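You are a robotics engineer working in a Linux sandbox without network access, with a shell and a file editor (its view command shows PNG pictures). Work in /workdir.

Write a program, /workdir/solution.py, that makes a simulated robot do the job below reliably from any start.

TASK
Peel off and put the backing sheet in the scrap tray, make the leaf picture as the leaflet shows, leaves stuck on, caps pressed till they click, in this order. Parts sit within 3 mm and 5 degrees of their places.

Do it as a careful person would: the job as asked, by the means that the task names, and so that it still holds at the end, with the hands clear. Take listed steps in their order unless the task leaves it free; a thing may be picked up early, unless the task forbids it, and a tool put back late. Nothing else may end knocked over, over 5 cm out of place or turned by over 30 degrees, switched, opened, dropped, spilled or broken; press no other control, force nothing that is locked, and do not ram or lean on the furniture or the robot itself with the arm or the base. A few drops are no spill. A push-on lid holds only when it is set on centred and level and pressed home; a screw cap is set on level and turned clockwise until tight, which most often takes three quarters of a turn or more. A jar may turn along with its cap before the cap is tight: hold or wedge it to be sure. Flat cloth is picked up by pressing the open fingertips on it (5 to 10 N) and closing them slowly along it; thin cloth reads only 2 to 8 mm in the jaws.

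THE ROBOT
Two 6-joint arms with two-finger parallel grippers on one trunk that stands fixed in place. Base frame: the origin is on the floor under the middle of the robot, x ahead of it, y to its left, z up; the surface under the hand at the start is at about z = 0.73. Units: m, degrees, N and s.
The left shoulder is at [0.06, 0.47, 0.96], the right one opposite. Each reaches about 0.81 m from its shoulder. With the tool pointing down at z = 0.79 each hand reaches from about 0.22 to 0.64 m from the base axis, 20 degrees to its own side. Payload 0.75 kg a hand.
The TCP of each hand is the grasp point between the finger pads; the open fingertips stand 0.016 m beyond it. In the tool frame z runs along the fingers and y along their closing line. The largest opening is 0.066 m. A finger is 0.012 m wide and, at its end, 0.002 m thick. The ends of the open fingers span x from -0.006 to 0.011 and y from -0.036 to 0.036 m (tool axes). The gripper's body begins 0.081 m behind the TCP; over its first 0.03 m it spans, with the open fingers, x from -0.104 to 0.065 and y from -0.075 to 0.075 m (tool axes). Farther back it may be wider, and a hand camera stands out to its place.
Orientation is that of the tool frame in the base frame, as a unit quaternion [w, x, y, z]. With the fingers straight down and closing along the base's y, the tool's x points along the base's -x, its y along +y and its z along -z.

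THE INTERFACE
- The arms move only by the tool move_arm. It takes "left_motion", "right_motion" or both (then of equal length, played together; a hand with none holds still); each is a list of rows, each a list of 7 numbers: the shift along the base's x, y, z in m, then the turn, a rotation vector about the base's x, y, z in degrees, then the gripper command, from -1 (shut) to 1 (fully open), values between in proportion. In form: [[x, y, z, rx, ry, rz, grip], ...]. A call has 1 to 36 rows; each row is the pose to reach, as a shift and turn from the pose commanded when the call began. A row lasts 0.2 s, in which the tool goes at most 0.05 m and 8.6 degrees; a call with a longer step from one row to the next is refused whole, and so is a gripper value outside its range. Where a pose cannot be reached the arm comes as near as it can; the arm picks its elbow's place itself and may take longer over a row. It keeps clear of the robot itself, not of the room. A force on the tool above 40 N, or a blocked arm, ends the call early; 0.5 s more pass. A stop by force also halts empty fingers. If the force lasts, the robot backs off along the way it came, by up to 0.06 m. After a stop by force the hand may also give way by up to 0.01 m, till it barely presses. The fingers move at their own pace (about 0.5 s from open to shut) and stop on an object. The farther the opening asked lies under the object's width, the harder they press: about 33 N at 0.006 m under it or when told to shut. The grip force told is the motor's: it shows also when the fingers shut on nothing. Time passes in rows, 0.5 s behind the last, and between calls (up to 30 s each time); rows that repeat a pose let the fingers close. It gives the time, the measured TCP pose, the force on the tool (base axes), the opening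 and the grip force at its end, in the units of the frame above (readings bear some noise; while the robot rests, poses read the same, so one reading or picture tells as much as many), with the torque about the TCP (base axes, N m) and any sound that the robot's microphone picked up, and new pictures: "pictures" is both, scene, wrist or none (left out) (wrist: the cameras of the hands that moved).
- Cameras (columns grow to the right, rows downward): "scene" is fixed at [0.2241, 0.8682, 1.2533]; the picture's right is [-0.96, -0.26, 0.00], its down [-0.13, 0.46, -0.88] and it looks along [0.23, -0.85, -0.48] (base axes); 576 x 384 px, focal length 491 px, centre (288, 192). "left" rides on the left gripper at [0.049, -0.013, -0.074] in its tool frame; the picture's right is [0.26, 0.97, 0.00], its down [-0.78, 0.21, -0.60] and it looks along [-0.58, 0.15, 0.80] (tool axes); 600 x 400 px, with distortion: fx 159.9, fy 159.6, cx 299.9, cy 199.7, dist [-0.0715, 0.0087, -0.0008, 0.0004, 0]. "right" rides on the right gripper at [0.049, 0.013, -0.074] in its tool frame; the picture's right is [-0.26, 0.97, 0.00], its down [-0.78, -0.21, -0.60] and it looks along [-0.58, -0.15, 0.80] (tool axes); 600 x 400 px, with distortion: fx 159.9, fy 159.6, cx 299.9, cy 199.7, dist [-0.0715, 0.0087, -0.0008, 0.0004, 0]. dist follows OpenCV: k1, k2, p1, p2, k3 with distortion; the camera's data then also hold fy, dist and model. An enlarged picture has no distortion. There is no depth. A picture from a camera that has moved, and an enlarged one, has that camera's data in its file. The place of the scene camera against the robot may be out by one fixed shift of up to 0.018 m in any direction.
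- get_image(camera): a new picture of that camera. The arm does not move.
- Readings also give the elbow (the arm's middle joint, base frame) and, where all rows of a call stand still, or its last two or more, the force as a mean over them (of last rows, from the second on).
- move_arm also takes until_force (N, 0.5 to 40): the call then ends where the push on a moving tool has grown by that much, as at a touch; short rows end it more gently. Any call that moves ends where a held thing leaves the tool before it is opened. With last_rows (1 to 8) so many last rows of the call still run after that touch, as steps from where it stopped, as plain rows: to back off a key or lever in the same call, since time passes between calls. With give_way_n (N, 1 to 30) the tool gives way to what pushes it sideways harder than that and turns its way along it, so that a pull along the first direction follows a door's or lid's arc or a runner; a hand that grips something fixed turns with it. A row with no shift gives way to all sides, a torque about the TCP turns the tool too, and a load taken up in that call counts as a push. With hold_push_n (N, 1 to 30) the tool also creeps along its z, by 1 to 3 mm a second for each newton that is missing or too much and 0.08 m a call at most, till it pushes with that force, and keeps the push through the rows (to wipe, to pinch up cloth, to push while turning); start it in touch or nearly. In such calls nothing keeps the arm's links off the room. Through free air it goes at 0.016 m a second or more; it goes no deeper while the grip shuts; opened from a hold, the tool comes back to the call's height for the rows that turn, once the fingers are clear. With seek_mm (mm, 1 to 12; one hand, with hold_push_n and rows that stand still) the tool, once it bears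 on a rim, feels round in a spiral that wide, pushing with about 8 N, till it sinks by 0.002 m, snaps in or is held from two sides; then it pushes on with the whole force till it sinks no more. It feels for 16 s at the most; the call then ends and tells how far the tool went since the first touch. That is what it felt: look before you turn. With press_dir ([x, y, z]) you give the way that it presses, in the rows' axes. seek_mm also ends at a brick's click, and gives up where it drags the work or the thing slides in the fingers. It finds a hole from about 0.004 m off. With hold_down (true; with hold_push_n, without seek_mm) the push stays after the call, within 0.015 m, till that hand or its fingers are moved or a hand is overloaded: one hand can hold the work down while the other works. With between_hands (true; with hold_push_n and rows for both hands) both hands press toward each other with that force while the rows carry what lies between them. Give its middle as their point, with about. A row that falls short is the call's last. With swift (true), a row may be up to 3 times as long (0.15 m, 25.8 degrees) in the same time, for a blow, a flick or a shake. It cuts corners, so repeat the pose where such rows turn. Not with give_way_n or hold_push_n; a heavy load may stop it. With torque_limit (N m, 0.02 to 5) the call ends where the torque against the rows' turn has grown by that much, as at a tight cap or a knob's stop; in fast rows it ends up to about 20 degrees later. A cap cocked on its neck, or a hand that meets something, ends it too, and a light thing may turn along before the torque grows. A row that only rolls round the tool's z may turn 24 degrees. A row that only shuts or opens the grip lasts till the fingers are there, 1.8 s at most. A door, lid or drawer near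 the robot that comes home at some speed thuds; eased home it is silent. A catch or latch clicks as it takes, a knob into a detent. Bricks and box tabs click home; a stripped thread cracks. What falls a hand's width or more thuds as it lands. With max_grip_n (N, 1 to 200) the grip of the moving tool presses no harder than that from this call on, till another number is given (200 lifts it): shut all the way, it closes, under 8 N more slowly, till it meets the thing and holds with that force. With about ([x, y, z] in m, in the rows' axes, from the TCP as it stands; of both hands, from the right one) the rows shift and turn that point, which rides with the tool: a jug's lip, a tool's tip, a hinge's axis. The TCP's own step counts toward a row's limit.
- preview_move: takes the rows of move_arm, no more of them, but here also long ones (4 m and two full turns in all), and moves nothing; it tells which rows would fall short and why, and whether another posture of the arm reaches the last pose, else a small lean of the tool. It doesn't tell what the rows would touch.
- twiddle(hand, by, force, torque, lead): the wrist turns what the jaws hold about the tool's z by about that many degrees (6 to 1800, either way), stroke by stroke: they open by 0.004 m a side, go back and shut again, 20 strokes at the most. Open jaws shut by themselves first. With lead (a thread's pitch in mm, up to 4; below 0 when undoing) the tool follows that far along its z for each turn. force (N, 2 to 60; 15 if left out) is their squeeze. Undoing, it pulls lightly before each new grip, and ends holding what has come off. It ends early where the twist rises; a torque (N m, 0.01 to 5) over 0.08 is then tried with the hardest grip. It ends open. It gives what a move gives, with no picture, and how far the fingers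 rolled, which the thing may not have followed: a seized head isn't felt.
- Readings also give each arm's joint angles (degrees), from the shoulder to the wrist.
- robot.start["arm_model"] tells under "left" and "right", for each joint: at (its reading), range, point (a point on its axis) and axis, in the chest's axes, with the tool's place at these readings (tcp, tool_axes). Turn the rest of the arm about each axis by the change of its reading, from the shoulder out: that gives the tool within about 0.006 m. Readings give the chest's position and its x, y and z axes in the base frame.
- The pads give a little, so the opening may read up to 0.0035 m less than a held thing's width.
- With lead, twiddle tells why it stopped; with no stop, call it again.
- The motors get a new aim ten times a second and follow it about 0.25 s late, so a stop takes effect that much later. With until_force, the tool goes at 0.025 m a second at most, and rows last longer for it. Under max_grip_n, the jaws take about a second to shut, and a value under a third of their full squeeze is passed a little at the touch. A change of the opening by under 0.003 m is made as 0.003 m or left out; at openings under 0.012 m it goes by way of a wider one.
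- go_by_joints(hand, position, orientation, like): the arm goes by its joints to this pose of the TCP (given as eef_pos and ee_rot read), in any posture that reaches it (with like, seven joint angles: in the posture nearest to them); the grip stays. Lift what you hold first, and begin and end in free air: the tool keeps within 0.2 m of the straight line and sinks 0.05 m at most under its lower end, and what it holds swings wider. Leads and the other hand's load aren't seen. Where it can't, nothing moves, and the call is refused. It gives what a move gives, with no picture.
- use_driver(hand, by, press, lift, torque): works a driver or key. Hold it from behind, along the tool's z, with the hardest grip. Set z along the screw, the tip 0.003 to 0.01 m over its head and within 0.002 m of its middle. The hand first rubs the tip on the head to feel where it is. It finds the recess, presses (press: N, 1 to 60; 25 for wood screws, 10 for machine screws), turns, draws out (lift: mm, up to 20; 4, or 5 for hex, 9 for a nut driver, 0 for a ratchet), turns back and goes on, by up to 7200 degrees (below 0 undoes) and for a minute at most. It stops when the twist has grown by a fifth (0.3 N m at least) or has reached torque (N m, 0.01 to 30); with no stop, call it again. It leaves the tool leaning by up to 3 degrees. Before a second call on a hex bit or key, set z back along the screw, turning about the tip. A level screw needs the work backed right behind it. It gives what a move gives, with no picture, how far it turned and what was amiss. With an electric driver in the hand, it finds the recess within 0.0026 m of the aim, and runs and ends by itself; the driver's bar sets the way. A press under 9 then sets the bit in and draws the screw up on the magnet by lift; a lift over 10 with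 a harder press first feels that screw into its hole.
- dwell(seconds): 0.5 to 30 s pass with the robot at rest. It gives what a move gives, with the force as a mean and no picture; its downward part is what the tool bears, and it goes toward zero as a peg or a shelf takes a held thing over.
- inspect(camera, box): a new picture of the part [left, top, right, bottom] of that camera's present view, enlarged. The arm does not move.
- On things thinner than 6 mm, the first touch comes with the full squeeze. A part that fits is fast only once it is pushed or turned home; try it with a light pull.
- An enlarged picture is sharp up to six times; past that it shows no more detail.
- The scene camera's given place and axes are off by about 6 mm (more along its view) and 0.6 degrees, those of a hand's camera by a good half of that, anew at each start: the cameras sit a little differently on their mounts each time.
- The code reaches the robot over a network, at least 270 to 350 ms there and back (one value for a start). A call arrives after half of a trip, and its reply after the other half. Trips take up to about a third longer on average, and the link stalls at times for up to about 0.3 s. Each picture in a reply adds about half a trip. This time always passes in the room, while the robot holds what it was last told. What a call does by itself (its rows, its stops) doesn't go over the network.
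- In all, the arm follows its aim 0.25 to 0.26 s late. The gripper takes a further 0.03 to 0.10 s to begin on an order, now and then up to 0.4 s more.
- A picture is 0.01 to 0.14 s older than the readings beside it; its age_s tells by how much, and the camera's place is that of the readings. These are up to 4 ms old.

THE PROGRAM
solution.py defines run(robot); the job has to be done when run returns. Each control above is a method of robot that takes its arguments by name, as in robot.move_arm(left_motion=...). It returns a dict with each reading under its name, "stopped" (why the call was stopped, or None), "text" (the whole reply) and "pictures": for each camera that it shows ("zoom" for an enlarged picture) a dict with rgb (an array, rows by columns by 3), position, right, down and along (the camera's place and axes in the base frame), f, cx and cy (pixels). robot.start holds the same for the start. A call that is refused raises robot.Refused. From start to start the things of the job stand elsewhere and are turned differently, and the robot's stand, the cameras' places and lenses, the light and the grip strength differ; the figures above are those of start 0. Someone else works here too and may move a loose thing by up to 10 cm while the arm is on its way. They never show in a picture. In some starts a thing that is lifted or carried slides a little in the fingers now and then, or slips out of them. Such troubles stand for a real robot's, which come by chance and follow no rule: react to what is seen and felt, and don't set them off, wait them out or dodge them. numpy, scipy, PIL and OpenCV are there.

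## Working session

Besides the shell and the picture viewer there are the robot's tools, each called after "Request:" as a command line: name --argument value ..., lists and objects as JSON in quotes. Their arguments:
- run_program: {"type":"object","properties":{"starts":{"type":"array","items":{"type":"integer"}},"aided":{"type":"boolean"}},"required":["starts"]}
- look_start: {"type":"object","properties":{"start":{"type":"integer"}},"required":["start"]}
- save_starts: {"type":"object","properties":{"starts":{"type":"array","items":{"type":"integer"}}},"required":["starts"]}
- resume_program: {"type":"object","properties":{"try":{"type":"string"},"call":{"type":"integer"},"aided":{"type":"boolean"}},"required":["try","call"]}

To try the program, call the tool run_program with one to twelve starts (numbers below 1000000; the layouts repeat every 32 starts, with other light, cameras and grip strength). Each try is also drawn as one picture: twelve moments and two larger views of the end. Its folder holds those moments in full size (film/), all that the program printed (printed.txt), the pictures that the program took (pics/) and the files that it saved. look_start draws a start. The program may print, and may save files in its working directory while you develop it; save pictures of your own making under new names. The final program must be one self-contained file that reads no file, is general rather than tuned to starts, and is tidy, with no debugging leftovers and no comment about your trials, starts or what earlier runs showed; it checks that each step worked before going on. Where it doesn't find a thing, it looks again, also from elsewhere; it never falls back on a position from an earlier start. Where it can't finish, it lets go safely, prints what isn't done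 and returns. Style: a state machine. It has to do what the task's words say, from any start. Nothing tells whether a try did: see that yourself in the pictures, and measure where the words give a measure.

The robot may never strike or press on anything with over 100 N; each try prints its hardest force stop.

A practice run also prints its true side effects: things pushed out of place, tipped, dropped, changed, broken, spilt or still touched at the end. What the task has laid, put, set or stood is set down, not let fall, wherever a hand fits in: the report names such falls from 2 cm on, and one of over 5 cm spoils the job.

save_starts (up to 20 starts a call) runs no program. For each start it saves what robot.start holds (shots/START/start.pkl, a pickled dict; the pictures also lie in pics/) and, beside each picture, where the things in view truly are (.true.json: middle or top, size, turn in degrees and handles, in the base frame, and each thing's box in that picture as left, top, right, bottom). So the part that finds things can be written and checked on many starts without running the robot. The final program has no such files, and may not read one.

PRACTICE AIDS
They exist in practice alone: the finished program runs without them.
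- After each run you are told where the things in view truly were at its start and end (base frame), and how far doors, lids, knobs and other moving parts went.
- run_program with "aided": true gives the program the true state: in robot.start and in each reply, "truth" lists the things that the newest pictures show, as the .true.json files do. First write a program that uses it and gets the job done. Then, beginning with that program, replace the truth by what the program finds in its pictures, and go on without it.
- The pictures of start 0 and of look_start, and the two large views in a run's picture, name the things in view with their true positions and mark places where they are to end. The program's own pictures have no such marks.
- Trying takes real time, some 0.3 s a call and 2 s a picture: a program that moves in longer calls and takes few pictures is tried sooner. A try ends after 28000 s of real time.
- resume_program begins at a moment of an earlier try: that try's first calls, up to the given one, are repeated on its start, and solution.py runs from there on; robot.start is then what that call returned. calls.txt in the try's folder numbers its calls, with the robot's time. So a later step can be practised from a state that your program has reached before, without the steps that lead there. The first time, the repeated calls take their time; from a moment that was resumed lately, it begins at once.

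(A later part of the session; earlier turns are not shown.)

```bash
cd /workdir; cat src/g_plan.py src/h_worker.py
```

```text
# ---------------------------------------------------------------- choosing hands and holds

DETOUR = 0.25
IMPOSSIBLE = 10.0
HEADINGS = np.arange(-120, 121, 10) * DEG

# A hand takes a part from start to goal; tool is its pose in the frame of the part.
Way = namedtuple("Way", "hand tool start goal cost")
Slide = namedtuple("Slide", "legs panel cost")


def price(effort):
    return effort + 5 * np.maximum(effort - 0.85, 0) + IMPOSSIBLE * (effort > 1.4)


class Planner:
    """Weighs the ways to move a part. An effort of 1 is about the most that an arm can do."""

    def __init__(self, scene, hands):
        self.scene, self.hands = scene, hands

    def efforts(self, part, poses, crowded=True):
        """The effort of each hand and hold (the last two axes) with the part at these poses."""
        tools = poses[..., None] @ part.holds
        crowding = self.scene.crowding(tools, part) if crowded else 0
        return np.stack([np.hypot(hand.strain(tools), crowding) for hand in self.hands], -2)

    def easiest(self, part, poses, crowded=True):
        return self.efforts(part, part.alike(poses), crowded).min(-3)

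    @staticmethod
    def cost(part, first, second):
        return part.hold_costs + price(np.maximum(first, second)) + 0.2 * np.minimum(first, second)

    def laying(self, part, panels):
        """The least cost of bringing the part from where it lies to its place, for each pose of the panel."""
        at_places = self.easiest(part, panels @ part.place, False)
        return self.cost(part, self.easiest(part, part.pose), at_places).min((-2, -1))

    def way(self, part, goal, dragged=False):
        """The best way to the goal or, unless the part is dragged, to a pose that looks like it."""
        starts, goals = part.alike(part.pose), part.alike(goal)
        swings = np.abs(wrap(starts.yaw[:, None] - goals.yaw))
        swings = np.where(np.eye(len(swings), dtype=bool) | (not dragged), swings * part.half, 2 * IMPOSSIBLE)
        costs = self.cost(part, self.efforts(part, starts)[:, None], self.efforts(part, goals, not dragged))
        costs += swings[..., None, None]
        start, end, hand, hold = best = lowest(costs)
        return Way(self.hands[hand], part.holds[hold], starts[start], goals[end], costs[best])

    def free_spots(self, part):
        """Points on the board with room for the part and the fingers."""
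        scene, room = self.scene, part.half + 0.018
        points = scene.mat.pose(lattice(np.arange(-0.21, 0.08, 0.024), np.arange(-0.33, 0.331, 0.033),
                                        BOARD_Z - MAT_Z)).reshape(-1, 3)
        bare = scene.floor(points, room, part) < BOARD_Z + 0.0005
        return points[bare & (scene.board.distance(points) < -room + 0.002)]

    def relay(self, part, goal):
        """The best pose at which to put the part down and take it anew on its way, and the cost of both legs."""
        yaws = np.arange(0, part.symmetry - 1e-6, 20 * DEG)
        stops = Pose.flat(self.free_spots(part)[:, None] + UP * part.thick, yaws).listed()
        if not len(stops.p):
            return None, 2 * IMPOSSIBLE
        at_stops = self.easiest(part, stops, False)
        legs = [self.cost(part, self.easiest(part, end), at_stops).min((-2, -1)) for end in (part.pose, goal)]
        costs = 0.4 * legs[0] + legs[1] + 0.1 * length(stops.p - part.pose.p)
        return stops[costs.argmin()], costs.min() + DETOUR

    def righting(self, cap):
        """The way that turns a fallen cap most nearly upright, to a spot where the hand can lean either way."""
        axis, grip = cap.pose.R[:, 2], Pose(UP * 0.003 - FINGER_TIP)
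        headings = np.r_[HEADINGS, wrap(bearing(axis) + np.array([0, np.pi]))]
        skews = np.abs(along(headings + np.pi / 2) @ axis)
        picks = Pose(cap.pose.p, tool_axes(headings[:, None], TILTS)) @ grip
        spots = self.free_spots(cap)[:, None, None] + UP * 0.009
        puts = Pose(spots, tool_axes(HEADINGS[::2, None], TILTS)) @ grip
        leans = np.abs(wrap(np.arctan2(along(headings) @ axis, axis[2])[:, None, None] + TILTS[:, None] - TILTS))
        turns = 0.4 * leans + np.where(leans < 100 * DEG, np.clip(leans / DEG - 20, 0, 16) / 16, 1 + leans / 4)
        options = []
        for hand in self.hands:
            at_puts = np.hypot(hand.strain(puts), self.scene.crowding(puts, cap)).max(-1)
            put = lowest(at_puts + 0.5 * length(spots[:, 0] - cap.pose.p))
            at_picks = np.hypot(hand.strain(picks), self.scene.crowding(picks, cap))
            effort = price(np.maximum(at_picks, at_puts[put])) + price(3 * skews)[:, None]
            heading, first, last = best = lowest(effort[..., None] + turns)
            tool = cap.pose.inverse() @ picks[heading, first]
            goal = puts[put][last] @ cap.gripped(tool.inverse())
            goal = goal.raised(cap.half * np.sin(goal.lean) + cap.thick * abs(np.cos(goal.lean)) - 0.009)
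            way = Way(hand, tool, cap.pose, goal, effort[heading, first])
            options.append((way.cost + turns[best], way))
        return min(options, key=lambda option: option[0])[1]

    def drag(self, handle, starts, goal):
        """The least cost of sliding the panel, held by the handle, from each of the starts to the goal."""
        first, second = (self.efforts(handle, handle.alike(panel @ handle.local), False) for panel in (starts, goal))
        return self.cost(handle, first, second).min((-3, -2, -1))

    def slides(self):
        """Where the panel can be slid; the first choice is to leave it."""
        scene = self.scene
        slides = [Slide([], scene.panel.pose, 0.0)]
        for legs in self._by_frame() if scene.frame.base else self._by_pins():
            stops = [scene.panel.pose] + [goal for _, goal in legs]
            if legs and all(map(self.clear_for_panel, stops, stops[1:])):
                costs = [DETOUR + 0.2 * self.drag(handle, start, goal) + 0.5 * length(goal.p - start.p)
                         for start, (handle, goal) in zip(stops, legs)]
                slides.append(Slide(legs, stops[-1], sum(costs)))
        return slides, Pose([slide.panel.p for slide in slides], [slide.panel.R for slide in slides])

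    def _by_frame(self):
        scene = self.scene
        for x, y in product(np.arange(-0.06, 0.001, 0.02), np.arange(-0.16, 0.161, 0.04)):
            goal = scene.mat.pose @ Pose((x, y, scene.panel.thick))
            yield [(scene.frame, goal)] * int(length(goal.p - scene.panel.pose.p) > 0.015)

    def _by_pins(self):
        """A pin takes the panel along its own diagonal without turning it. Pushes come before pulls."""
        scene = self.scene
        here = CORNERS[:2] @ scene.mat.pose.inverse()(scene.panel.pose.p) / 2
        for there in product((0, 0.02, 0.03, 0.04, 0.05), repeat=2):
            legs, pose = [], scene.panel.pose
            for amount, index in sorted(zip(there - here, (0, 1))):
                if abs(amount) > 0.009:
                    pose = pose @ Pose(CORNERS[index] * amount)
                    legs.append((scene.pins[index], pose))
            yield legs

    def clear_for_panel(self, start, goal):
        panel = self.scene.panel
        rim = square_edges(panel.half, 0).points
        swept = np.linspace(start(rim), goal(rim), 16)[4:]
        return self.scene.floor(swept, 0.005, panel).max() < MAT_Z + 0.001

    def best_slide(self, steps):
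        """The slide that pays best. Each of the steps ahead gives its costs for an array of the panel's poses."""
        slides, panels = self.slides()
        legs = (np.abs((panels.p[:, None] - panels.p) @ self.scene.mat.pose.R @ CORNERS[:2].T) > 0.018).sum(-1)
        ahead = np.zeros(len(slides))
        for costs_with in reversed(steps):
            ahead = costs_with(panels) ** 2 + (ahead + 1.3 * DETOUR * legs).min(1)
        return slides[np.argmin(ahead + [slide.cost for slide in slides])]

    def next_cap(self, caps, pins):
        """Shares the caps out among the pins. Returns the next cap, its pin, and the slide that comes first."""
        slides, panels = self.slides()
        at_caps = np.array([self.easiest(cap, cap.pose) for cap in caps])
        at_pins = np.array([self.easiest(caps[0], panels @ pin.local @ pin.seat, False) for pin in pins])
        direct = self.cost(Cap, at_caps[:, None, None], at_pins).min((-2, -1))
        relayed = self.cost(Cap, 0.1, at_pins).min((-2, -1)) + DETOUR + 0.1
        pairs = np.minimum(direct, relayed) + [slide.cost for slide in slides]
        each = np.arange(len(caps))
        order = min(permutations(range(len(pins)), len(caps)), key=lambda order: pairs[each, order].min(1).sum())
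        costs = pairs[each, order]
        if (costs.argmin(1) == 0).any():
            slide, cap = 0, np.where(costs.argmin(1) == 0, costs[:, 0], np.inf).argmin()
        else:
            slide = np.minimum(costs, costs.min(1, keepdims=True) + DETOUR).sum(0).argmin()
            cap = (costs[:, slide] - costs.min(1)).argmin()
        return caps[cap], pins[order[cap]], slides[slide]
# ---------------------------------------------------------------- looking, taking and putting

CLEAR_Z = 0.805
HOVER = 0.035
REGION_HALF = 0.115
NEAR_REGIONS = [(-0.17, y) for y in (-0.1, -0.31, 0.1, 0.31)]
FAR_REGIONS = [(0.05, y) for y in (0.31, 0.1, -0.1, -0.31)]
PROBES = [0 * UP] * 2 + [0.0018 * along(angle * DEG) for angle in (180, 60, 300, 0, 240, 120)]


class Worker:
    """The two hands at work, one at a time; the other waits at the side."""

    def __init__(self, robot):
        self.link, self.scene = Link(robot), Scene()
        self.hands = self.left, self.right = [Hand(self.link, side) for side in SHOULDER]
        self.planner = Planner(self.scene, self.hands)
        self.hand, self.origin, self.handled = self.left, None, None

    def travel(self, goal):
        """Goes up, across and down."""
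        ways = [pose.raised(CLEAR_Z - pose(FINGER_TIP)[2]) for pose in (self.hand.pose, goal)
                if pose(FINGER_TIP)[2] < CLEAR_Z - 0.004]
        self.hand.move(*ways, goal, step=0.035)

    def park(self):
        self.travel(Pose((0.3, 0.44 * self.hand.sign, 0.98), tool_axes(0)))
        self.hand.open_to(OPENING)

    def use(self, hand):
        if hand is not self.hand:
            self.park()
            self.hand = hand
        if not hand.calibrated:
            self._calibrate()
        if not hand.located:
            self._locate()
        return hand

    def _calibrate(self):
        """Tries the fingertips against one background after another."""
        hand = self.hand
        for heading, tilt in ((30, 25), (0, 0), (55, 40), (-20, 45), (10, -15)):
            self.travel(tips_at((0.38, 0.42 * hand.sign, 1.0), hand.sign * heading * DEG, tilt * DEG))
            if hand.calibrate():
                return
        raise Setback(f"the {hand.side} camera doesn't make out the fingertips")

    def _locate(self):
        """Finds the mat, or once that is known, the hand's own place against it."""
        hand, scene = self.hand, self.scene
        for x, y, heading in ((0.4, 0.07, -12), (0.35, 0.16, -25), (0.45, -0.03, -5), (0.42, 0.2, -10)):
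            if scene.known:
                x, y = scene.mat.pose((x - 0.53, y * hand.sign, 0))[:2] * [1, hand.sign]
            self.travel(tips_at((x, y * hand.sign, 1.0), heading * hand.sign * DEG, 12 * DEG))
            if scene.known or scene.find_mat(hand):
                scene.look(hand, scene.mat.surroundings(0.02))
                if scene.mat.match > 0.5 and scene.mat.in_sight > 100:
                    hand.located = True
                    return
        raise Setback(f"the {hand.side} camera doesn't find the mat")

    def view(self, point, distance, slant, *focus):
        """Looks at a point from this far, and from about this far off the vertical, where things don't glare."""
        headings = HEADINGS[7:-7, None]
        tools = Pose(point, tool_axes(headings, TILTS)) @ Pose(np.array([0.085, 0, -1]) * distance - [0.049, 0, -0.074])
        costs = [2 * hand.strain(tools) + np.abs(TILTS + 5 * DEG - slant) + 0.1 * np.abs(headings)
                 + 0.6 * length(point - SHOULDER[hand.side]) + 0.08 * (hand is not self.hand) for hand in self.hands]
        hand, heading, tilt = lowest(costs)
        self.use(self.hands[hand])
        self.travel(tools[heading, tilt])
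        self.hand.open_to(OPENING)
        return self.scene.look(self.hand, *focus)

    def sweep(self, parts, centres, distance=0.27, slant=22 * DEG):
        """Looks round each centre in turn, till all the parts are found."""
        scene = self.scene
        for centre in centres:
            missing = [part for part in parts if part not in scene.known]
            if not missing:
                return
            wide, close = self.view(centre, distance, slant, centre + CORNERS * REGION_HALF)
            for part in missing:
                view, half = (wide, 0.3) if part.half > 0.05 else (close, REGION_HALF)
                if not scene.find(self.hand, part, view, centre, half) and part in scene.caps:
                    break

    def regions(self, places):
        return [self.scene.mat.pose((x, y, 0)) for x, y in places]

    def require(self, part):
        """Looks for a part that isn't known: where it was last, then everywhere, then from elsewhere."""
        last = [np.r_[part.pose.p[:2], MAT_Z]] if part.local else []
        for distance, slant in ((0.24, 22 * DEG), (0.3, 34 * DEG), (0.22, -8 * DEG)):
            self.sweep([part], last, distance, slant)
        for distance, slant in ((0.24, 26 * DEG), (0.22, 5 * DEG)):
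            self.sweep([part], self.regions(NEAR_REGIONS + FAR_REGIONS), distance, slant)
        if part not in self.scene.known:
            raise Setback(f"the {part.name} is nowhere to be seen")

    def look_at_panel(self, *focus):
        """A look before something is put on the panel, or done to it."""
        before, views = self.scene.panel.pose, self.scene.look(self.hand, *focus)
        if not self.scene.find_panel(views[0]):
            raise Setback("the panel doesn't show where it was")
        if length(self.scene.panel.pose.p - before.p) > 0.015:
            raise Setback("the panel has been moved")
        return views

    def reach_for(self, part, way):
        """Brings the open fingers round the part."""
        if way.cost >= IMPOSSIBLE:
            self.scene.doubt(part)
            raise Setback(f"no hand can take the {part.name} where it should go")
        hand, scene = self.use(way.hand), self.scene
        self.travel((way.start @ way.tool).raised(HOVER))
        self.handled = part
        scene.failed_reaches.append(way.start @ way.tool)
        hand.open_to(part.gap)
        if part.base:
            self.look_at_panel(part.surroundings(0.015))
        elif not scene.find(hand, part, scene.look(hand, part.surroundings(0.02))[1], way.start.p, 0.02, [way.start]):
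            raise Setback(f"the {part.name} isn't where it was")
        change = part.nearest_to(way.start) - way.start
        if length(change[:3]) > 0.012 or length(change[3:]) > 20 * DEG:
            raise Setback(f"the {part.name} lies otherwise than it seemed")
        for height in (0.012, 0):
            tool = (part.nearest_to(way.start) @ way.tool).raised(height)
            hand.move(tool.raised(0.002))
            hand.settle(tool, across=0.0012, height=0.001 + height / 5, angle=1.5 * DEG)
            scene.look(hand, (hand.pose @ way.tool.inverse()).p + CORNERS * min(part.half + 0.008, 0.06))
            if part.in_sight > 20 and part.match < 0.2:
                scene.doubt(part)
                raise Setback(f"the {part.name} isn't under the fingers")
        hand.settle(part.nearest_to(way.start) @ way.tool, across=0.0015, height=0.001, angle=2 * DEG)
        scene.failed_reaches.pop()
        return hand

    def pick(self, part, way):
        hand = self.reach_for(part, way)
        self.origin = part.nearest_to(way.start)
        hand.open_to(0)
        self.scene.forget(part)
        part.put(self.origin, spread_of())
        if hand.gap < 0.006 and part is not self.scene.sheet:
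            raise Setback(f"the fingers missed the {part.name}")
        hand.held, hand.hold = part, part.gripped(hand.pose.inverse() @ self.origin)

    def over(self, target, height=0.0):
        """The tool pose that has the held part this far over the target."""
        return (target.pose @ self.hand.hold.inverse()).raised(height)

    def landing(self, target, height):
        """The same, but if the part has slid up between the fingertips, it is their height that counts."""
        tool = self.over(target)
        tips = tool(np.vstack([PAD[1:3] + side * LEFT * self.hand.gap / 2 for side in (1, -1)]))
        return tool.raised(height + max(np.max(self.scene.floor(tips) - tips[:, 2]), 0))

    def carry(self, target):
        """Lifts the held part just over all that is in the way, and takes it over the target."""
        hand, part = self.hand, self.hand.held
        start, goal = (hand.pose @ hand.hold).p, target.pose.p
        highest = self.scene.floor(np.linspace(start, goal, 40), 1.2 * part.half + 0.012).max()
        level = highest + part.thick + part.droop + 0.013
        hand.move(hand.pose.raised(max(level - start[2], 0.004)))
        hand.move(self.over(target, level - goal[2]))

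    def look_at_held(self, target):
        hand = self.hand
        hand.held.pose = hand.pose @ hand.hold
        focus = hand.held.close_ups(hand.pose(hand.mount.p))
        views = self.look_at_panel(*focus) if target.base else self.scene.look(hand, *focus)
        if hand.held.in_sight > 20 and hand.held.match < 0.2:
            raise Setback(f"the {hand.held.name} has shifted in the fingers")
        return views

    def set_down(self, target):
        """Lowers the held part onto the target and lets go."""
        hand = self.hand
        for height in (0.009, 0.003):
            self.look_at_held(target)
            if height > 0.005:
                hand.move(self.landing(target, height + 0.002))
            hand.settle(self.landing(target, height), hand.hold.p, across=0.0008, height=0.001 + height / 5)
        hand.settle(self.landing(target, 0.0004), hand.hold.p, across=0.0007, height=0.0009)
        self.let_go()

    def let_go(self):
        hand, part = self.hand, self.hand.held
        hand.relax()
        part.put(hand.pose @ hand.hold, spread_of())
        hand.held = None
        hand.open_to(part.gap)
        hand.move(hand.pose.raised(0.025))

    def shift(self, part, way):
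        """Puts the part down elsewhere on the board."""
        self.pick(part, way)
        target = Body(way.goal)
        self.carry(target)
        self.set_down(target)
        view = self.scene.look(self.hand, part.surroundings(0.03))[1]
        self.scene.find(self.hand, part, view, part.pose.p, 0.03, [part.pose])
        self.require(part)

    def fetch(self, part, base, place):
        """Takes the part and carries it over a place on the base, by way of a stop if that is easier."""
        way = self.planner.way(part, base.pose @ place)
        if way.cost > DETOUR + 0.2 and part.half < 0.05:
            stop, cost = self.planner.relay(part, base.pose @ place)
            if cost < way.cost:
                self.shift(part, self.planner.way(part, stop))
                way = self.planner.way(part, base.pose @ place)
        target = Body()
        target.put(way.goal, spread_of(), base)
        self.pick(part, way)
        self.carry(target)
        return target

    def thread(self, target, depth):
        """Feels the held part down over pins that enter it by this depth. Returns the tool pose that seats it.

        If they block it, the height at which they do tells how far the pictures err along the line of sight."""
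        hand, bias = self.hand, 0 * UP
        angle = min(0.0008 / hand.held.half, 1.5 * DEG)
        for probe in PROBES:
            aside = bias + turn(UP * heading_of(hand.pose)) @ probe
            for _ in range(3):
                hand.settle(self.over(target, depth + 0.004).shifted(aside), hand.hold.p, 0.0006, 0.0012, angle)
                before = self.over(target) - hand.pose
                self.look_at_held(target)
                if length((self.over(target) - hand.pose - before)[:2]) < 0.0004:
                    break
            seated = self.over(target).shifted(aside)
            height = self.sink(seated, angle)
            if height < 0.0033:
                return seated
            sight = target.pose.p - hand.wide.pose.p
            bias = sight / sight[2] * np.clip(bias[2] + height - depth, 0, 0.003)
            hand.relax()
            hand.move(seated.raised(height + 0.004), trust=0.3)
        raise Setback(f"the {hand.held.name} doesn't go over the pin")

    def sink(self, goal, angle):
        """Lowers the held part in small steps, as far as it goes with ease. Returns its height over the goal."""
        hand, lead = self.hand, 0.002
        weights = np.array([0.0005, 0.0005, 0.0007, angle, angle, angle])
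        height = -hand.miss(goal, hand.hold.p)[2]
        while height > 0.0012 and lead < 0.006:
            hand.nudge(goal.raised(height - lead), hand.hold.p, weights, trust=0)
            height, before = -hand.miss(goal, hand.hold.p)[2], height
            lead = max(lead + 0.0011 - (before - height), 0.002)
        return height

    def slide(self, slide):
        for handle, goal in slide.legs:
            self.drag(handle, goal)

    def drag(self, handle, goal, exactly=False):
        """Slides the panel to the goal by a pin or by the frame."""
        panel, way = self.scene.panel, self.planner.way(handle, goal @ handle.local, dragged=True)
        hand = self.reach_for(handle, way)
        hand.open_to(0)
        if hand.gap < 0.002:
            raise Setback(f"the fingers missed the {handle.name}")
        start, sag = handle.nearest_to(way.start), hand.sag
        hold = handle.gripped(hand.pose.inverse() @ start) @ start.inverse() @ panel.pose
        tool = (goal @ hold.inverse()).raised(0.0005)
        try:
            hand.move(tool, step=0.008, trust=0.7)
            if exactly:
                hand.settle(tool, hold.p, 0.001, 0.002, 0.7 * DEG)
        finally:
            panel.put((hand.pose @ hold).levelled(panel.top), spread_of())
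            self.scene.loosen_panel(0.003, 3 * DEG)
            hand.sag = sag
        hand.relax()
        hand.open_to(handle.gap)
        hand.move(hand.pose.raised(2 * HOVER))
        self.look_at_panel()

    def back_off(self):
        """Leaves the hand empty and clear of everything; a part that it holds goes back where it was."""
        hand, part = self.hand, self.hand.held
        if part and (hand.gap > 0.004 or part is self.scene.sheet):
            try:
                self.carry(Body(self.origin))
                hand.move(self.landing(Body(self.origin), 0.004 + part.droop))
                self.sink(self.landing(Body(self.origin), 0.001), 3 * DEG)
            except Setback as setback:
                print(f"Setback: {setback}")
        if part:
            part.put(hand.pose @ hand.hold, spread_of())
            hand.held = None
        if hand.opening == 0:
            hand.open_to(self.handled.gap)
        hand.move(hand.pose.raised(max(CLEAR_Z + 0.02 - hand.pose(FINGER_TIP)[2], 0.002)))
        self.scene.loosen_panel(0.002, 1 * DEG)
```

```bash
cd /workdir; cat src/i_job.py src/c_grip.py; cat dbg.py dbg2.py
```

```text
# ---------------------------------------------------------------- the job

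PATIENCE = 11


class State(Enum):
    SURVEY = auto()
    PEEL = auto()
    LEAVES = auto()
    FRAME = auto()
    CAPS = auto()
    CENTRE = auto()
    CHECK = auto()
    END = auto()


class Job:
    """The state machine. Each state does one piece of work, checks it, and names the next state."""

    def __init__(self, robot):
        self.worker = Worker(robot)
        self.scene, self.planner = self.worker.scene, self.worker.planner
        self.state, self.tries = State.SURVEY, Counter()
        self.peeled, self.capped, self.faults = False, {}, ["final check"]

    def run(self):
        steps = {State.SURVEY: self.survey, State.PEEL: self.peel, State.LEAVES: self.lay_leaf,
                 State.FRAME: self.lay_frame, State.CAPS: self.press_cap, State.CENTRE: self.centre_panel,
                 State.CHECK: self.check}
        while self.state is not State.END:
            try:
                self.state = steps[self.state]()
            except Setback as setback:
                print(f"Setback: {setback}")
                self.state = self.recover()
        self.safely(self.worker.park)
        print(f"Not done: {', '.join(self.left_to_do())}." if self.left_to_do() else "The leaf picture is finished.")

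    def recover(self):
        """Backs off and tries again, now and then after a new look at everything. In the end it tidies up."""
        stage = (self.state, len(self.left_to_do()))
        self.tries[stage] += 1
        self.safely(self.worker.back_off)
        if self.tries[stage] <= PATIENCE:
            return State.SURVEY if self.tries[stage] % 4 == 0 else self.state
        if self.state is State.CHECK or not self.scene.frame.base:
            return State.END
        return State.CHECK if self.state is State.CENTRE else State.CENTRE

    @staticmethod
    def safely(action):
        for _ in range(3):
            try:
                return action()
            except Setback as setback:
                print(f"Setback: {setback}")

    def left_to_do(self):
        scene = self.scene
        parts = [scene.sheet] * (not self.peeled) + scene.loose([*scene.leaves, scene.frame, *scene.caps])
        return [part.name for part in parts] + self.faults

    def survey(self):
        worker, scene = self.worker, self.scene
        large, leaves, caps = map(scene.loose, ([scene.tray, scene.frame], scene.leaves, scene.caps))
        for part in large + leaves + caps:
            scene.forget(part)
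        for hand in worker.hands:
            hand.located = False
        worker.use(worker.right)
        for part in large:
            scene.find(worker.right, part, worker.right.wide, scene.mat.pose.p, 0.36)
        worker.sweep(large + leaves + caps, worker.regions(NEAR_REGIONS))
        for part in large + leaves:
            worker.require(part)
        return State.PEEL

    def peel(self):
        worker, scene, planner = self.worker, self.scene, self.planner
        sheet, tray = scene.sheet, scene.tray
        if self.peeled:
            return State.LEAVES
        worker.require(tray)
        worker.require(sheet)
        prising = partial(self._tab_costs, least=min(15 + 5 * self.tries[sheet], 30) * DEG)
        if sheet.base:
            worker.slide(planner.best_slide([lambda panels: prising(panels).min(-1), *self._layings()]))
        costs = prising(sheet.pose)
        worker.pick(sheet, Way(worker.right, sheet.holds[costs.argmin()], sheet.pose, None, costs.min()))
        self.tries[sheet] += 1
        hand = worker.hand
        scene.loosen_panel(0.003, 2 * DEG)
        hand.move(hand.pose.raised(0.026 + sheet.droop))
        floor = Pose.flat(tray.pose.p - UP * tray.depth, wrap(tray.pose.yaw, tray.symmetry))
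        tool = floor @ sheet.holds[self._tab_costs(floor).argmin()]
        hand.move(tool.raised(0.03 + sheet.droop))
        if not sheet.bluer_beside(scene.look(hand)[0]) or tray.match < 0.2:
            scene.forget(tray)
            raise Setback("the tray doesn't show under the backing sheet")
        hand.move(tool.raised(0.006 + sheet.droop))
        worker.sink(tool.raised(0.003), 2 * DEG)
        for gap in (0.004, 0.008, 0.012):
            hand.open_to(gap)
        worker.let_go()
        sheet.pose = floor
        wide = worker.view(floor.p, 0.24, 15 * DEG)[0]
        seen = all(scene.find(worker.hand, part, wide, floor.p, 0.15) for part in (tray, sheet))
        if not seen or not tray.contains(sheet.pose(CORNERS * sheet.half)).all():
            raise Setback("the backing sheet isn't in the tray")
        sheet.pose = sheet.nearest_to(floor)
        self.peeled = True
        return State.LEAVES

    def _tab_costs(self, poses, least=0.0):
        """The costs of the holds that lean at least this far off the tab. The tray stands by the right hand."""
        sheet = self.scene.sheet
        strain = self.worker.right.strain(poses[..., None] @ sheet.holds)
        return Planner.cost(sheet, strain, 0) + IMPOSSIBLE * (sheet.leans - sheet.leans[0] < least - 1e-6)

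    def lay_leaf(self):
        worker, scene, planner = self.worker, self.scene, self.planner
        leaves = scene.loose(scene.leaves)
        if not leaves:
            return State.FRAME
        leaf = leaves[0]
        worker.require(leaf)
        if self.misplacement(leaf) > 3:
            worker.slide(planner.best_slide(self._layings()))
        worker.set_down(worker.fetch(leaf, scene.panel, leaf.place))
        self.tries[leaf] += 1
        hand, over = worker.hand, worker.hand.pose
        self._check_leaf(leaf, min(0.47 + 0.06 * self.tries[leaf], 0.8))
        worker.use(hand)
        worker.travel(over)
        worker.look_at_panel(leaf.surroundings())
        self._stick(leaf)
        self._check_leaf(leaf, 0.9)
        leaf.put(leaf.pose, leaf.spread, scene.panel)
        return State.LEAVES

    def _layings(self):
        scene = self.scene
        return [partial(self.planner.laying, part) for part in scene.loose([*scene.leaves, scene.frame])
                if part in scene.known]

    def misplacement(self, part):
        """How far the part is from its place, as a share of the 3 mm and 5 degrees allowed."""
        place = (self.scene.mat if part is self.scene.panel else self.scene.panel).pose @ part.place
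        miss = part.nearest_to(place) - place
        return max(length(miss[:2]) / 0.003, length(miss[3:]) / (5 * DEG))

    def _check_leaf(self, leaf, allowance):
        """Looks at the leaf from near by, and measures it from above, where errors of height count for little."""
        worker, scene = self.worker, self.scene
        scene.note(leaf, leaf.pose.levelled(scene.panel.top + leaf.thick), lying(0.0015, 3 * DEG))
        worker.look_at_panel(leaf.surroundings())
        if leaf.match < 0.3:
            scene.forget(leaf)
            raise Setback(f"the {leaf.name} doesn't show at its place")
        leaf.loosen(lying(0.0015, 1 * DEG))
        scene.loosen_panel(0.001, 0.5 * DEG)
        worker.view(scene.panel.pose.p, 0.22, 20 * DEG, scene.panel.surroundings(), leaf.surroundings())
        if self.misplacement(leaf) > allowance:
            raise Setback(f"the {leaf.name} lies off its place")

    def _stick(self, leaf):
        """Presses the leaf onto the glue with the shut fingertips."""
        hand = self.worker.hand
        hand.open_to(0)
        top = pads_at(leaf.pose.p, heading_of(hand.pose), tilt_of(hand.pose), 0.0001)
        hand.move(top.raised(0.005))
        hand.settle(top.raised(0.003), across=0.002, height=0.0015, angle=3 * DEG)
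        hand.press(top.raised(-0.0005), FINGER_TIP, 12)
        hand.link.call("dwell", seconds=1.5)
        hand.relax()
        hand.move(top.raised(0.025))
        hand.open_to(OPENING)

    def lay_frame(self):
        worker, scene, frame = self.worker, self.scene, self.scene.frame
        if frame.base:
            return State.CAPS
        worker.require(frame)
        worker.slide(self.planner.best_slide(self._layings()))
        target = worker.fetch(frame, scene.panel, frame.place)
        hand = worker.hand
        worker.look_at_held(target)
        hand.move(worker.over(target, Pin.height + 0.005))
        worker.thread(target, Pin.height)
        worker.let_go()
        hand.open_to(OPENING)
        scene.note(frame, target.pose, spread_of(0.001, 1 * DEG), scene.panel)
        scene.look(hand, frame.surroundings())
        miss = frame.pose - target.pose
        if frame.match < 0.35 or np.abs(miss[:3]).max() > 0.0025 or length(miss[3:]) > 2 * DEG:
            scene.forget(frame)
            frame.put(frame.pose, spread_of())
            raise Setback("the frame doesn't sit on the panel")
        frame.put(frame.pose.levelled(target.pose.p[2]), lying(0.0004, 0.3 * DEG), scene.panel)
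        return State.CAPS

    def press_cap(self):
        worker, scene, planner = self.worker, self.scene, self.planner
        if not scene.loose(scene.caps):
            return State.CENTRE
        if not any(cap in scene.known for cap in scene.loose(scene.caps)):
            worker.require(scene.loose(scene.caps)[0])
        caps = [cap for cap in scene.loose(scene.caps) if cap in scene.known]
        for cap in caps:
            if cap.pose.lean > 15 * DEG:
                self.tries[cap] += 1
                if self.tries[cap] > PATIENCE:
                    raise Setback("a cap won't stand upright")
                worker.shift(cap, planner.righting(cap))
                return State.CAPS
        cap, pin, slide = planner.next_cap(caps, [pin for pin in scene.pins if pin not in self.capped])
        worker.slide(slide)
        target = worker.fetch(cap, pin, pin.seat)
        hand, depth = worker.hand, Pin.height - Frame.thick
        hand.move(worker.over(target, depth + 0.005).shifted(0.012 * along(heading_of(hand.pose))))
        worker.look_at_panel(pin.surroundings(0.012))
        hand.move(worker.over(target, depth + 0.005))
        clicks = worker.link.clicks
        seated = worker.thread(target, depth)
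        for force in (18, 26, 33):
            if worker.link.clicks == clicks and hand.miss(seated, hand.hold.p)[2] < 0.0027:
                hand.press(seated, hand.hold.p, force)
        if worker.link.clicks == clicks:
            raise Setback("the cap doesn't click")
        scene.loosen_panel(0.002, 1 * DEG)
        worker.let_go()
        scene.note(cap, target.pose, lying(0.0003, 0), scene.panel)
        self.capped[pin] = cap
        worker.look_at_panel(cap.surroundings(0.012))
        return State.CAPS

    def centre_panel(self):
        """Slides the finished picture back to the middle of the mat."""
        worker, scene = self.worker, self.scene
        middle = scene.mat.pose @ scene.panel.place
        worker.view(scene.mat.pose.p, 0.24, 20 * DEG, scene.mat.surroundings())
        miss = scene.panel.pose(CORNERS * PIN_AT) - middle(CORNERS * PIN_AT)
        if length(miss).max() < 0.0013 + 0.0003 * self.tries[scene.panel] or self.tries[scene.panel] > 4:
            return State.CHECK
        worker.slide(self.planner.best_slide([partial(self.planner.drag, scene.frame, goal=middle)]))
        worker.drag(scene.frame, middle, exactly=True)
        self.tries[scene.panel] += 1
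        return State.CENTRE

    def check(self):
        """Measures the finished picture; what lies under the pressed caps can only be reported."""
        scene = self.scene
        self.worker.look_at_panel(scene.panel.surroundings())
        self.faults = [f"{part.name} at its place" for part in (scene.panel, *scene.leaves, scene.frame)
                       if self.misplacement(part) > 1]
        return State.END


def run(robot):
    Job(robot).run()
# ---------------------------------------------------------------- the gripper

OPENING = 0.066
FINGER_TIP = np.array([0.0034, 0.0, 0.016])
PAD = np.array([(0.0215, 0, -0.046), (0.0082, 0, 0.016), (-0.0014, 0, 0.016), (-0.023, 0, -0.046)])


def finger_edges(gap):
    """The edges of both fingertips that stand against the background, in the tool frame."""
    front, back = PAD[1:3] + LEFT * gap / 2
    lines = ((front, back - front, (0, -1, 1), np.linspace(0.2, 0.8, 6)),
             (back, 0.03 * np.array([-0.345, 0.093, -1]), (-0.5, -1, 0), np.linspace(0.1, 1, 12)),
             (front + LEFT * 0.0022, 0.03 * np.array([0.207, 0.424, -1]), (1, 0.5, 0.5), np.linspace(0.08, 0.8, 12)))
    return Edges.joined(Edges((start + times(shares, run) + 0.00012 * unit(outward)) * mirror, unit(run) * mirror,
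                              unit(outward) * mirror)
                        for start, run, outward, shares in lines for mirror in ([1, 1, 1], [1, -1, 1]))


def finger_solids(gap):
    """Convex pieces that cover both fingers, in the tool frame."""
    blade = [(0.0082, 0, 0.016), (0.0082, 0.0022, 0.016), (-0.0014, 0, 0.016), (-0.0014, 0.0022, 0.016),
             (0.0215, 0.003, -0.046), (0.0215, 0.029, -0.046), (-0.023, 0.006, -0.046), (-0.023, 0.029, -0.046)]
    root = [(x, y, z) for x, z in ((0.018, -0.033), (0.0275, -0.038), (0.031, -0.048), (0.022, -0.072),
                                   (-0.028, -0.072), (-0.022, -0.043)) for y in (0.003, 0.03)]
    return [(piece + LEFT * gap / 2) * [1, side, 1] for piece in (blade, root) for side in (1, -1)]


def gripper_points(gap):
    """Points on the ends of the open fingers and under the far edge of the gripper's body, in the tool frame."""
    return np.array([(PAD[tip] + share * (PAD[root] - PAD[tip]) + LEFT * (gap / 2 + out)) * [1, side, 1]
                     for tip, root in ((1, 0), (2, 3)) for side in (1, -1)
                     for share, out in ((0, -0.003), (0, 0.0022), (0.1, 0.005), (0.25, 0.009), (0.45, 0.014))]
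                    + [(-0.104, y, -0.076) for y in np.linspace(-0.07, 0.07, 11)])


def tips_at(point, heading, tilt=0.0):
    """The tool pose that puts the middle of the fingertips at the point."""
    return Pose(point, tool_axes(heading, tilt)) @ Pose(-FINGER_TIP)


def pad_point(tilt, depth):
    """The middle of the pads, in the tool frame, on the level that lies this far above their lowest corner."""
    axes = tool_axes(0, tilt)
    x, _, z = axes @ PAD.T
    low, level = z.argmin(), z.min() + depth
    return axes.T @ [(np.interp(level, z[low::-1], x[low::-1]) + np.interp(level, z[low:], x[low:])) / 2, 0, level]


def pads_at(point, heading, tilts, depth):
    """Tool poses that centre the pads on the point, with their lowest corner this far under it."""
    middles = np.reshape([pad_point(tilt, depth) for tilt in np.ravel(tilts)], (*np.shape(tilts), 3))
    return Pose(point, tool_axes(heading, tilts)) @ Pose(-middles)
# ======== dev helpers
import pickle, time, traceback, builtins
np.set_printoptions(precision=1, suppress=True, linewidth=220)
G = dict(job=None, n=0, calls=0, truth={})
def pr(*a): builtins.print(*a, file=open('out.txt', 'a'))
def print(*a): builtins.print(*a); pr('!!', *a)
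def tw(x): return np.r_[x[:3] * 1e3, x[3:] / DEG]
def things(r):
    T = r.get('truth') or []; return T.get('things', T) if isinstance(T, dict) else T
_call0 = Link.call
def _call1(self, control, **a):
    r = _call0(self, control, **a); G['calls'] += 1; G['t'] = r.get('time_s', G.get('t'))
    extra = [l[:200] for l in r['text'].split('\n') if l.startswith(('heard', 'stopped')) or 'out of reach' in l]
    if extra: pr('   REPLY', G['calls'], G['t'], extra)
    if things(r): G['truth'] = things(r)
    return r
Link.call = _call1
def keep(view, bodies):
    G['n'] += 1
    d = dict(rgb=cv2.imencode('.jpg', view.colour[..., :3].astype(np.uint8), [1, 97, cv2.IMWRITE_JPEG_SAMPLING_FACTOR, cv2.IMWRITE_JPEG_SAMPLING_FACTOR_444])[1], focal=view.focal, centre=view.centre, dist=view.dist, p=view.pose.p, R=view.pose.R, hidden=cv2.imencode('.png', view.hidden)[1].ravel(),
             bodies=[(b.name, b.pose.p, b.pose.R, b.base is not None) for b in bodies])
    pickle.dump((G['n'] - 1, d, [b.edges_in(view, bodies).points.astype(np.float32) for b in bodies]), open('views.pkl', 'ab'))
    return G['n'] - 1
_look0 = Scene.look
def _look1(self, hand, *a):
    p0 = hand.pose; views = _look0(self, hand, *a); B = self.known + ([hand.held] if hand.held else [])
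    if hand.held: hand.held.pose = hand.pose @ hand.hold
    for v in views: n = keep(v, B)
    pr('      look', n, hand.side[0], tw(hand.pose - p0), ' '.join('%s%.2f/%d' % (b.name[:3], b.match, b.in_sight) for b in B if b.in_sight > 25 or b is hand.held or b.name == 'pin' and b.in_sight), ('H%s' % tw(hand.hold - G['hold'])) if hand.held and 'hold' in G else '')
    return views
Scene.look = _look1
def rel(S, pose): p = S.mat.pose.inverse() @ pose; return '%s y%.0f l%.0f' % ((p.p * 1e3).round(), p.yaw / DEG, p.lean / DEG)
_find0 = Scene.find
def _find1(self, hand, part, *a):
    t0 = time.time(); ok = _find0(self, hand, part, *a)
    pr('    find' if ok else '      nofind', part.name, ('%.2f/%d %s' % (part.match, part.in_sight, rel(self, part.pose))) if ok else '', '%.1fs' % (time.time() - t0))
    return ok
Scene.find = _find1
_fit0 = fit_edges
def fit_edges(views, bodies, *a, **k):
    r = _fit0(views, bodies, *a, **k)
    if bodies and type(bodies[0]) is Body: G['cal'] = (views[0], bodies[0])
    return r
_cal0 = Hand.calibrate
def _cal1(self):
    m0 = self.mount; ok = _cal0(self); pr('    calib %.2f' % G['cal'][1].match, keep(G['cal'][0], []), tw(self.mount - self._read_pose().inverse() @ self.wide.told)); return ok
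Hand.calibrate = _cal1
def logged(cls, name, fmt=lambda *a: ''):
    f0 = getattr(cls, name)
    def f1(self, *a, **k):
        pr(('' if cls is Job else '  ') + name.upper(), 'c%d' % G['calls'], 't%s' % G.get('t'), fmt(self, *a)); return f0(self, *a, **k)
    setattr(cls, name, f1)
for n in ('survey', 'peel', 'lay_leaf', 'lay_frame', 'press_cap', 'centre_panel', 'check'): logged(Job, n)
def wfmt(w, part, way):
    t = way.start @ way.tool; g = (way.goal or way.start) @ way.tool
    return '%s %s cost %.2f tilt %.0f>%.0f head %.0f>%.0f to %s' % (part.name, way.hand.side, way.cost, tilt_of(t) / DEG, tilt_of(g) / DEG, heading_of(t) / DEG, heading_of(g) / DEG, rel(w.scene, way.goal or way.start))
logged(Worker, 'reach_for', wfmt); logged(Worker, 'back_off')
_slide0 = Worker.drag
def _slide1(self, handle, goal, **k):
    G['dragging'] = goal
    try: _slide0(self, handle, goal, **k)
    finally: G['dragging'] = G['loud'] = None
    pr('  SLID', tw(self.scene.panel.pose - goal), now('foil'))
_open0 = Hand.open_to
def _open1(self, gap):
    S = G['job'].scene; d = G.get('dragging') and (gap == 0 or self.opening == 0); p0 = self.pose
    if d: pr('      before fingers', gap, 'believed', tw(S.panel.pose - G['dragging']), 'hand', p0.p * 1e3, now('foil'))
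    _open0(self, gap)
    if d: pr('      after fingers', tw(self.pose - p0), self.gap, now('foil'))
Hand.open_to = _open1
Worker.drag = _slide1
_pick0 = Worker.pick
def _pick1(self, part, way):
    _pick0(self, part, way); G['hold'] = self.hand.hold; pr('    picked gap', self.hand.gap, tw(self.hand.hold - way.tool.inverse()))
Worker.pick = _pick1
_sink0 = Worker.sink
def _sink1(self, goal, *a):
    h = self.hand; m0 = -h.miss(goal, h.hold.p); c = G['calls']; ok = _sink0(self, goal, *a); pr('    sink', G['calls'] - c, tw(m0), tw(-h.miss(goal, h.hold.p))); return ok
Worker.sink = _sink1
_press0 = Hand.press
def _press1(self, goal, point, force):
    r = _press0(self, goal, point, force); pr('     press', force, tw(-self.miss(goal, point)), self.reading('contact_force')); return r
Hand.press = _press1
def now(*names):
    if not things(G['robot'].start): return ''
    r = G['job'].worker.link.call('get_image', camera='scene')
    return ' '.join('%s%s/%.0f/%d' % (t['name'][:4], (np.array(t['centre']) * 1e3), t['yaw'] + 90, t['tilt']) for t in things(r) if 'centre' in t and any(n in t['name'] for n in names))
_mis0 = Job.misplacement
def _mis1(self, part):
    m = _mis0(self, part); place = (self.scene.mat if part is self.scene.panel else self.scene.panel).pose @ part.place; pr('    placed', part.name, '%.2f' % m, tw(part.nearest_to(place) - place)[[0, 1, 5]]); return m
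Job.misplacement = _mis1
_nudge0 = Hand.nudge
def _nudge1(self, goal, point, weights, trust=0.35):
    j0, s0 = self.joints, self.sag; r = _nudge0(self, goal, point, weights, trust)
    line = '        nudge miss %s want %s got %s sag %s F %s' % (tw(self.miss(goal, point)), np.round((self.aim - s0 - j0) / DEG * 10), np.round((self.joints - j0) / DEG * 10), np.round(self.sag / DEG * 10), self.reading('contact_force'))
    G.setdefault('nudges', []).append(line)
    if G.get('loud'): pr(line)
    return r
Hand.nudge = _nudge1
_settle0 = Hand.settle
def _settle1(self, goal, point=FINGER_TIP, *a, **k):
    G['nudges'] = ['        start %s joints %s' % (tw(self.miss(goal, point)), self.joints / DEG)]
    try: return _settle0(self, goal, point, *a, **k)
    finally:
        if len(G['nudges']) > 12: pr('      SLOW settle\n' + '\n'.join(G['nudges']))
Hand.settle = _settle1
class Saver(pickle.Pickler):
    def persistent_id(self, o):
        if o is G['robot']: return 'ROBOT'
        if isinstance(o, type) and globals().get(o.__name__) is o and o.__module__ == Job.__module__: return o.__name__
        if isinstance(o, State): return 'State.' + o.name
        if isinstance(o, np.ndarray) and o.size > 200000: return 'NONE'
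class Loader(pickle.Unpickler):
    def persistent_load(self, name): return G['robot'] if name == 'ROBOT' else None if name == 'NONE' else eval(name)
def saving(name):
    f0 = getattr(Job, name)
    def f1(self):
        import gzip
        with gzip.open('state_%04d.pkl' % G['calls'], 'wb', 1) as f: Saver(f).dump(self)
        return f0(self)
    setattr(Job, name, f1)
for n in ('peel', 'lay_leaf', 'lay_frame', 'press_cap', 'centre_panel'): saving(n)
def run(robot):
    G['robot'] = robot; t0 = time.time()
    if globals().get('RESUME'):
        import gzip
        job = Loader(gzip.open('/workdir/runs/%s/state_%04d.pkl' % RESUME)).load(); G['calls'] = RESUME[1]
        for h in job.worker.hands: h.mount = getattr(h.mount, 'pose', h.mount)
        job.faults = []; job.scene.failed_reaches = getattr(job.scene, 'failed_reaches', []); pr('resumed', job.worker.link.readings['time_s'], robot.start['time_s']); job.worker.link.readings.update(robot.start)
    else: job = Job(robot)
    G['job'] = job
    try: job.run()
    except Exception: pr(traceback.format_exc())
    pr('END t', G.get('t'), 'calls', G['calls'], 'real %.0f' % (time.time() - t0), 'cpu %.0f' % time.process_time())
_view0 = Worker.view
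def _view1(self, point, distance, slant, *focus):
    j = G['job']
    if j.state is State.LEAVES and len(focus) == 2:
        pr('    CLOSE'); j.misplacement(j.scene.loose(j.scene.leaves)[0])
    r = _view0(self, point, distance, slant, *focus)
    pr('    VIEW', self.hand.side, 'tilt %.0f head %.0f' % (tilt_of(self.hand.pose) / DEG, heading_of(self.hand.pose) / DEG))
    return r
Worker.view = _view1
```

```bash
cd /workdir; wc -l runs/062_start253/calls.txt; sed -n 585,680p runs/062_start253/calls.txt | cut -c1-200
```

```text
852 runs/062_start253/calls.txt
585 809.1 s move_arm
586 810.2 s move_arm
587 811.3 s move_arm
588 812.3 s move_arm
589 813.4 s move_arm
590 814.5 s move_arm
591 815.6 s move_arm
592 816.6 s move_arm
593 817.7 s move_arm
594 818.7 s move_arm
595 819.8 s move_arm
596 822.2 s move_arm
597 823.7 s move_arm
598 825.8 s move_arm
599 827.4 s move_arm
600 828.5 s move_arm
601 829.0 s inspect
602 835.0 s move_arm
603 836.2 s move_arm
604 840.2 s move_arm
605 841.5 s move_arm
606 842.6 s move_arm
607 843.1 s inspect
608 845.5 s move_arm
609 846.6 s move_arm
610 847.6 s move_arm
611 848.1 s inspect
612 850.2 s move_arm
613 851.2 s move_arm
614 852.3 s move_arm
615 853.4 s move_arm
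616 855.6 s move_arm
617 858.5 s move_arm
618 859.5 s move_arm
619 860.0 s inspect
620 862.9 s move_arm
621 864.0 s move_arm
622 865.1 s move_arm
623 865.7 s inspect
624 867.8 s move_arm
625 868.8 s move_arm
626 869.9 s move_arm
627 870.9 s move_arm
628 873.2 s move_arm
629 875.9 s move_arm
630 877.0 s move_arm
631 877.5 s inspect
632 880.3 s move_arm
633 881.4 s move_arm
634 882.4 s move_arm
635 883.5 s move_arm
636 884.7 s move_arm
637 885.2 s inspect
638 887.3 s move_arm
639 888.4 s move_arm
640 889.4 s move_arm
641 890.5 s move_arm
642 892.7 s move_arm
643 895.5 s move_arm
644 896.5 s move_arm
645 897.1 s inspect
646 899.9 s move_arm
647 901.0 s move_arm
648 902.0 s move_arm
649 902.5 s inspect
650 904.5 s move_arm
651 905.5 s move_arm
652 906.5 s move_arm
653 907.6 s move_arm
654 909.9 s move_arm
655 913.0 s move_arm
656 914.2 s move_arm
657 914.7 s inspect
658 917.6 s move_arm
659 918.8 s move_arm
660 919.9 s move_arm
661 920.4 s inspect
662 921.1 s inspect
663 922.0 s inspect
664 926.2 s move_arm
665 927.5 s move_arm
666 928.5 s move_arm
667 929.0 s inspect
668 931.8 s move_arm
669 932.9 s move_arm
670 933.9 s move_arm
671 935.0 s move_arm
672 935.5 s inspect
673 937.4 s move_arm
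674 938.5 s move_arm
675 939.6 s move_arm
676 940.6 s move_arm
677 942.9 s move_arm
678 945.7 s move_arm
679 946.7 s move_arm
680 947.3 s inspect
```

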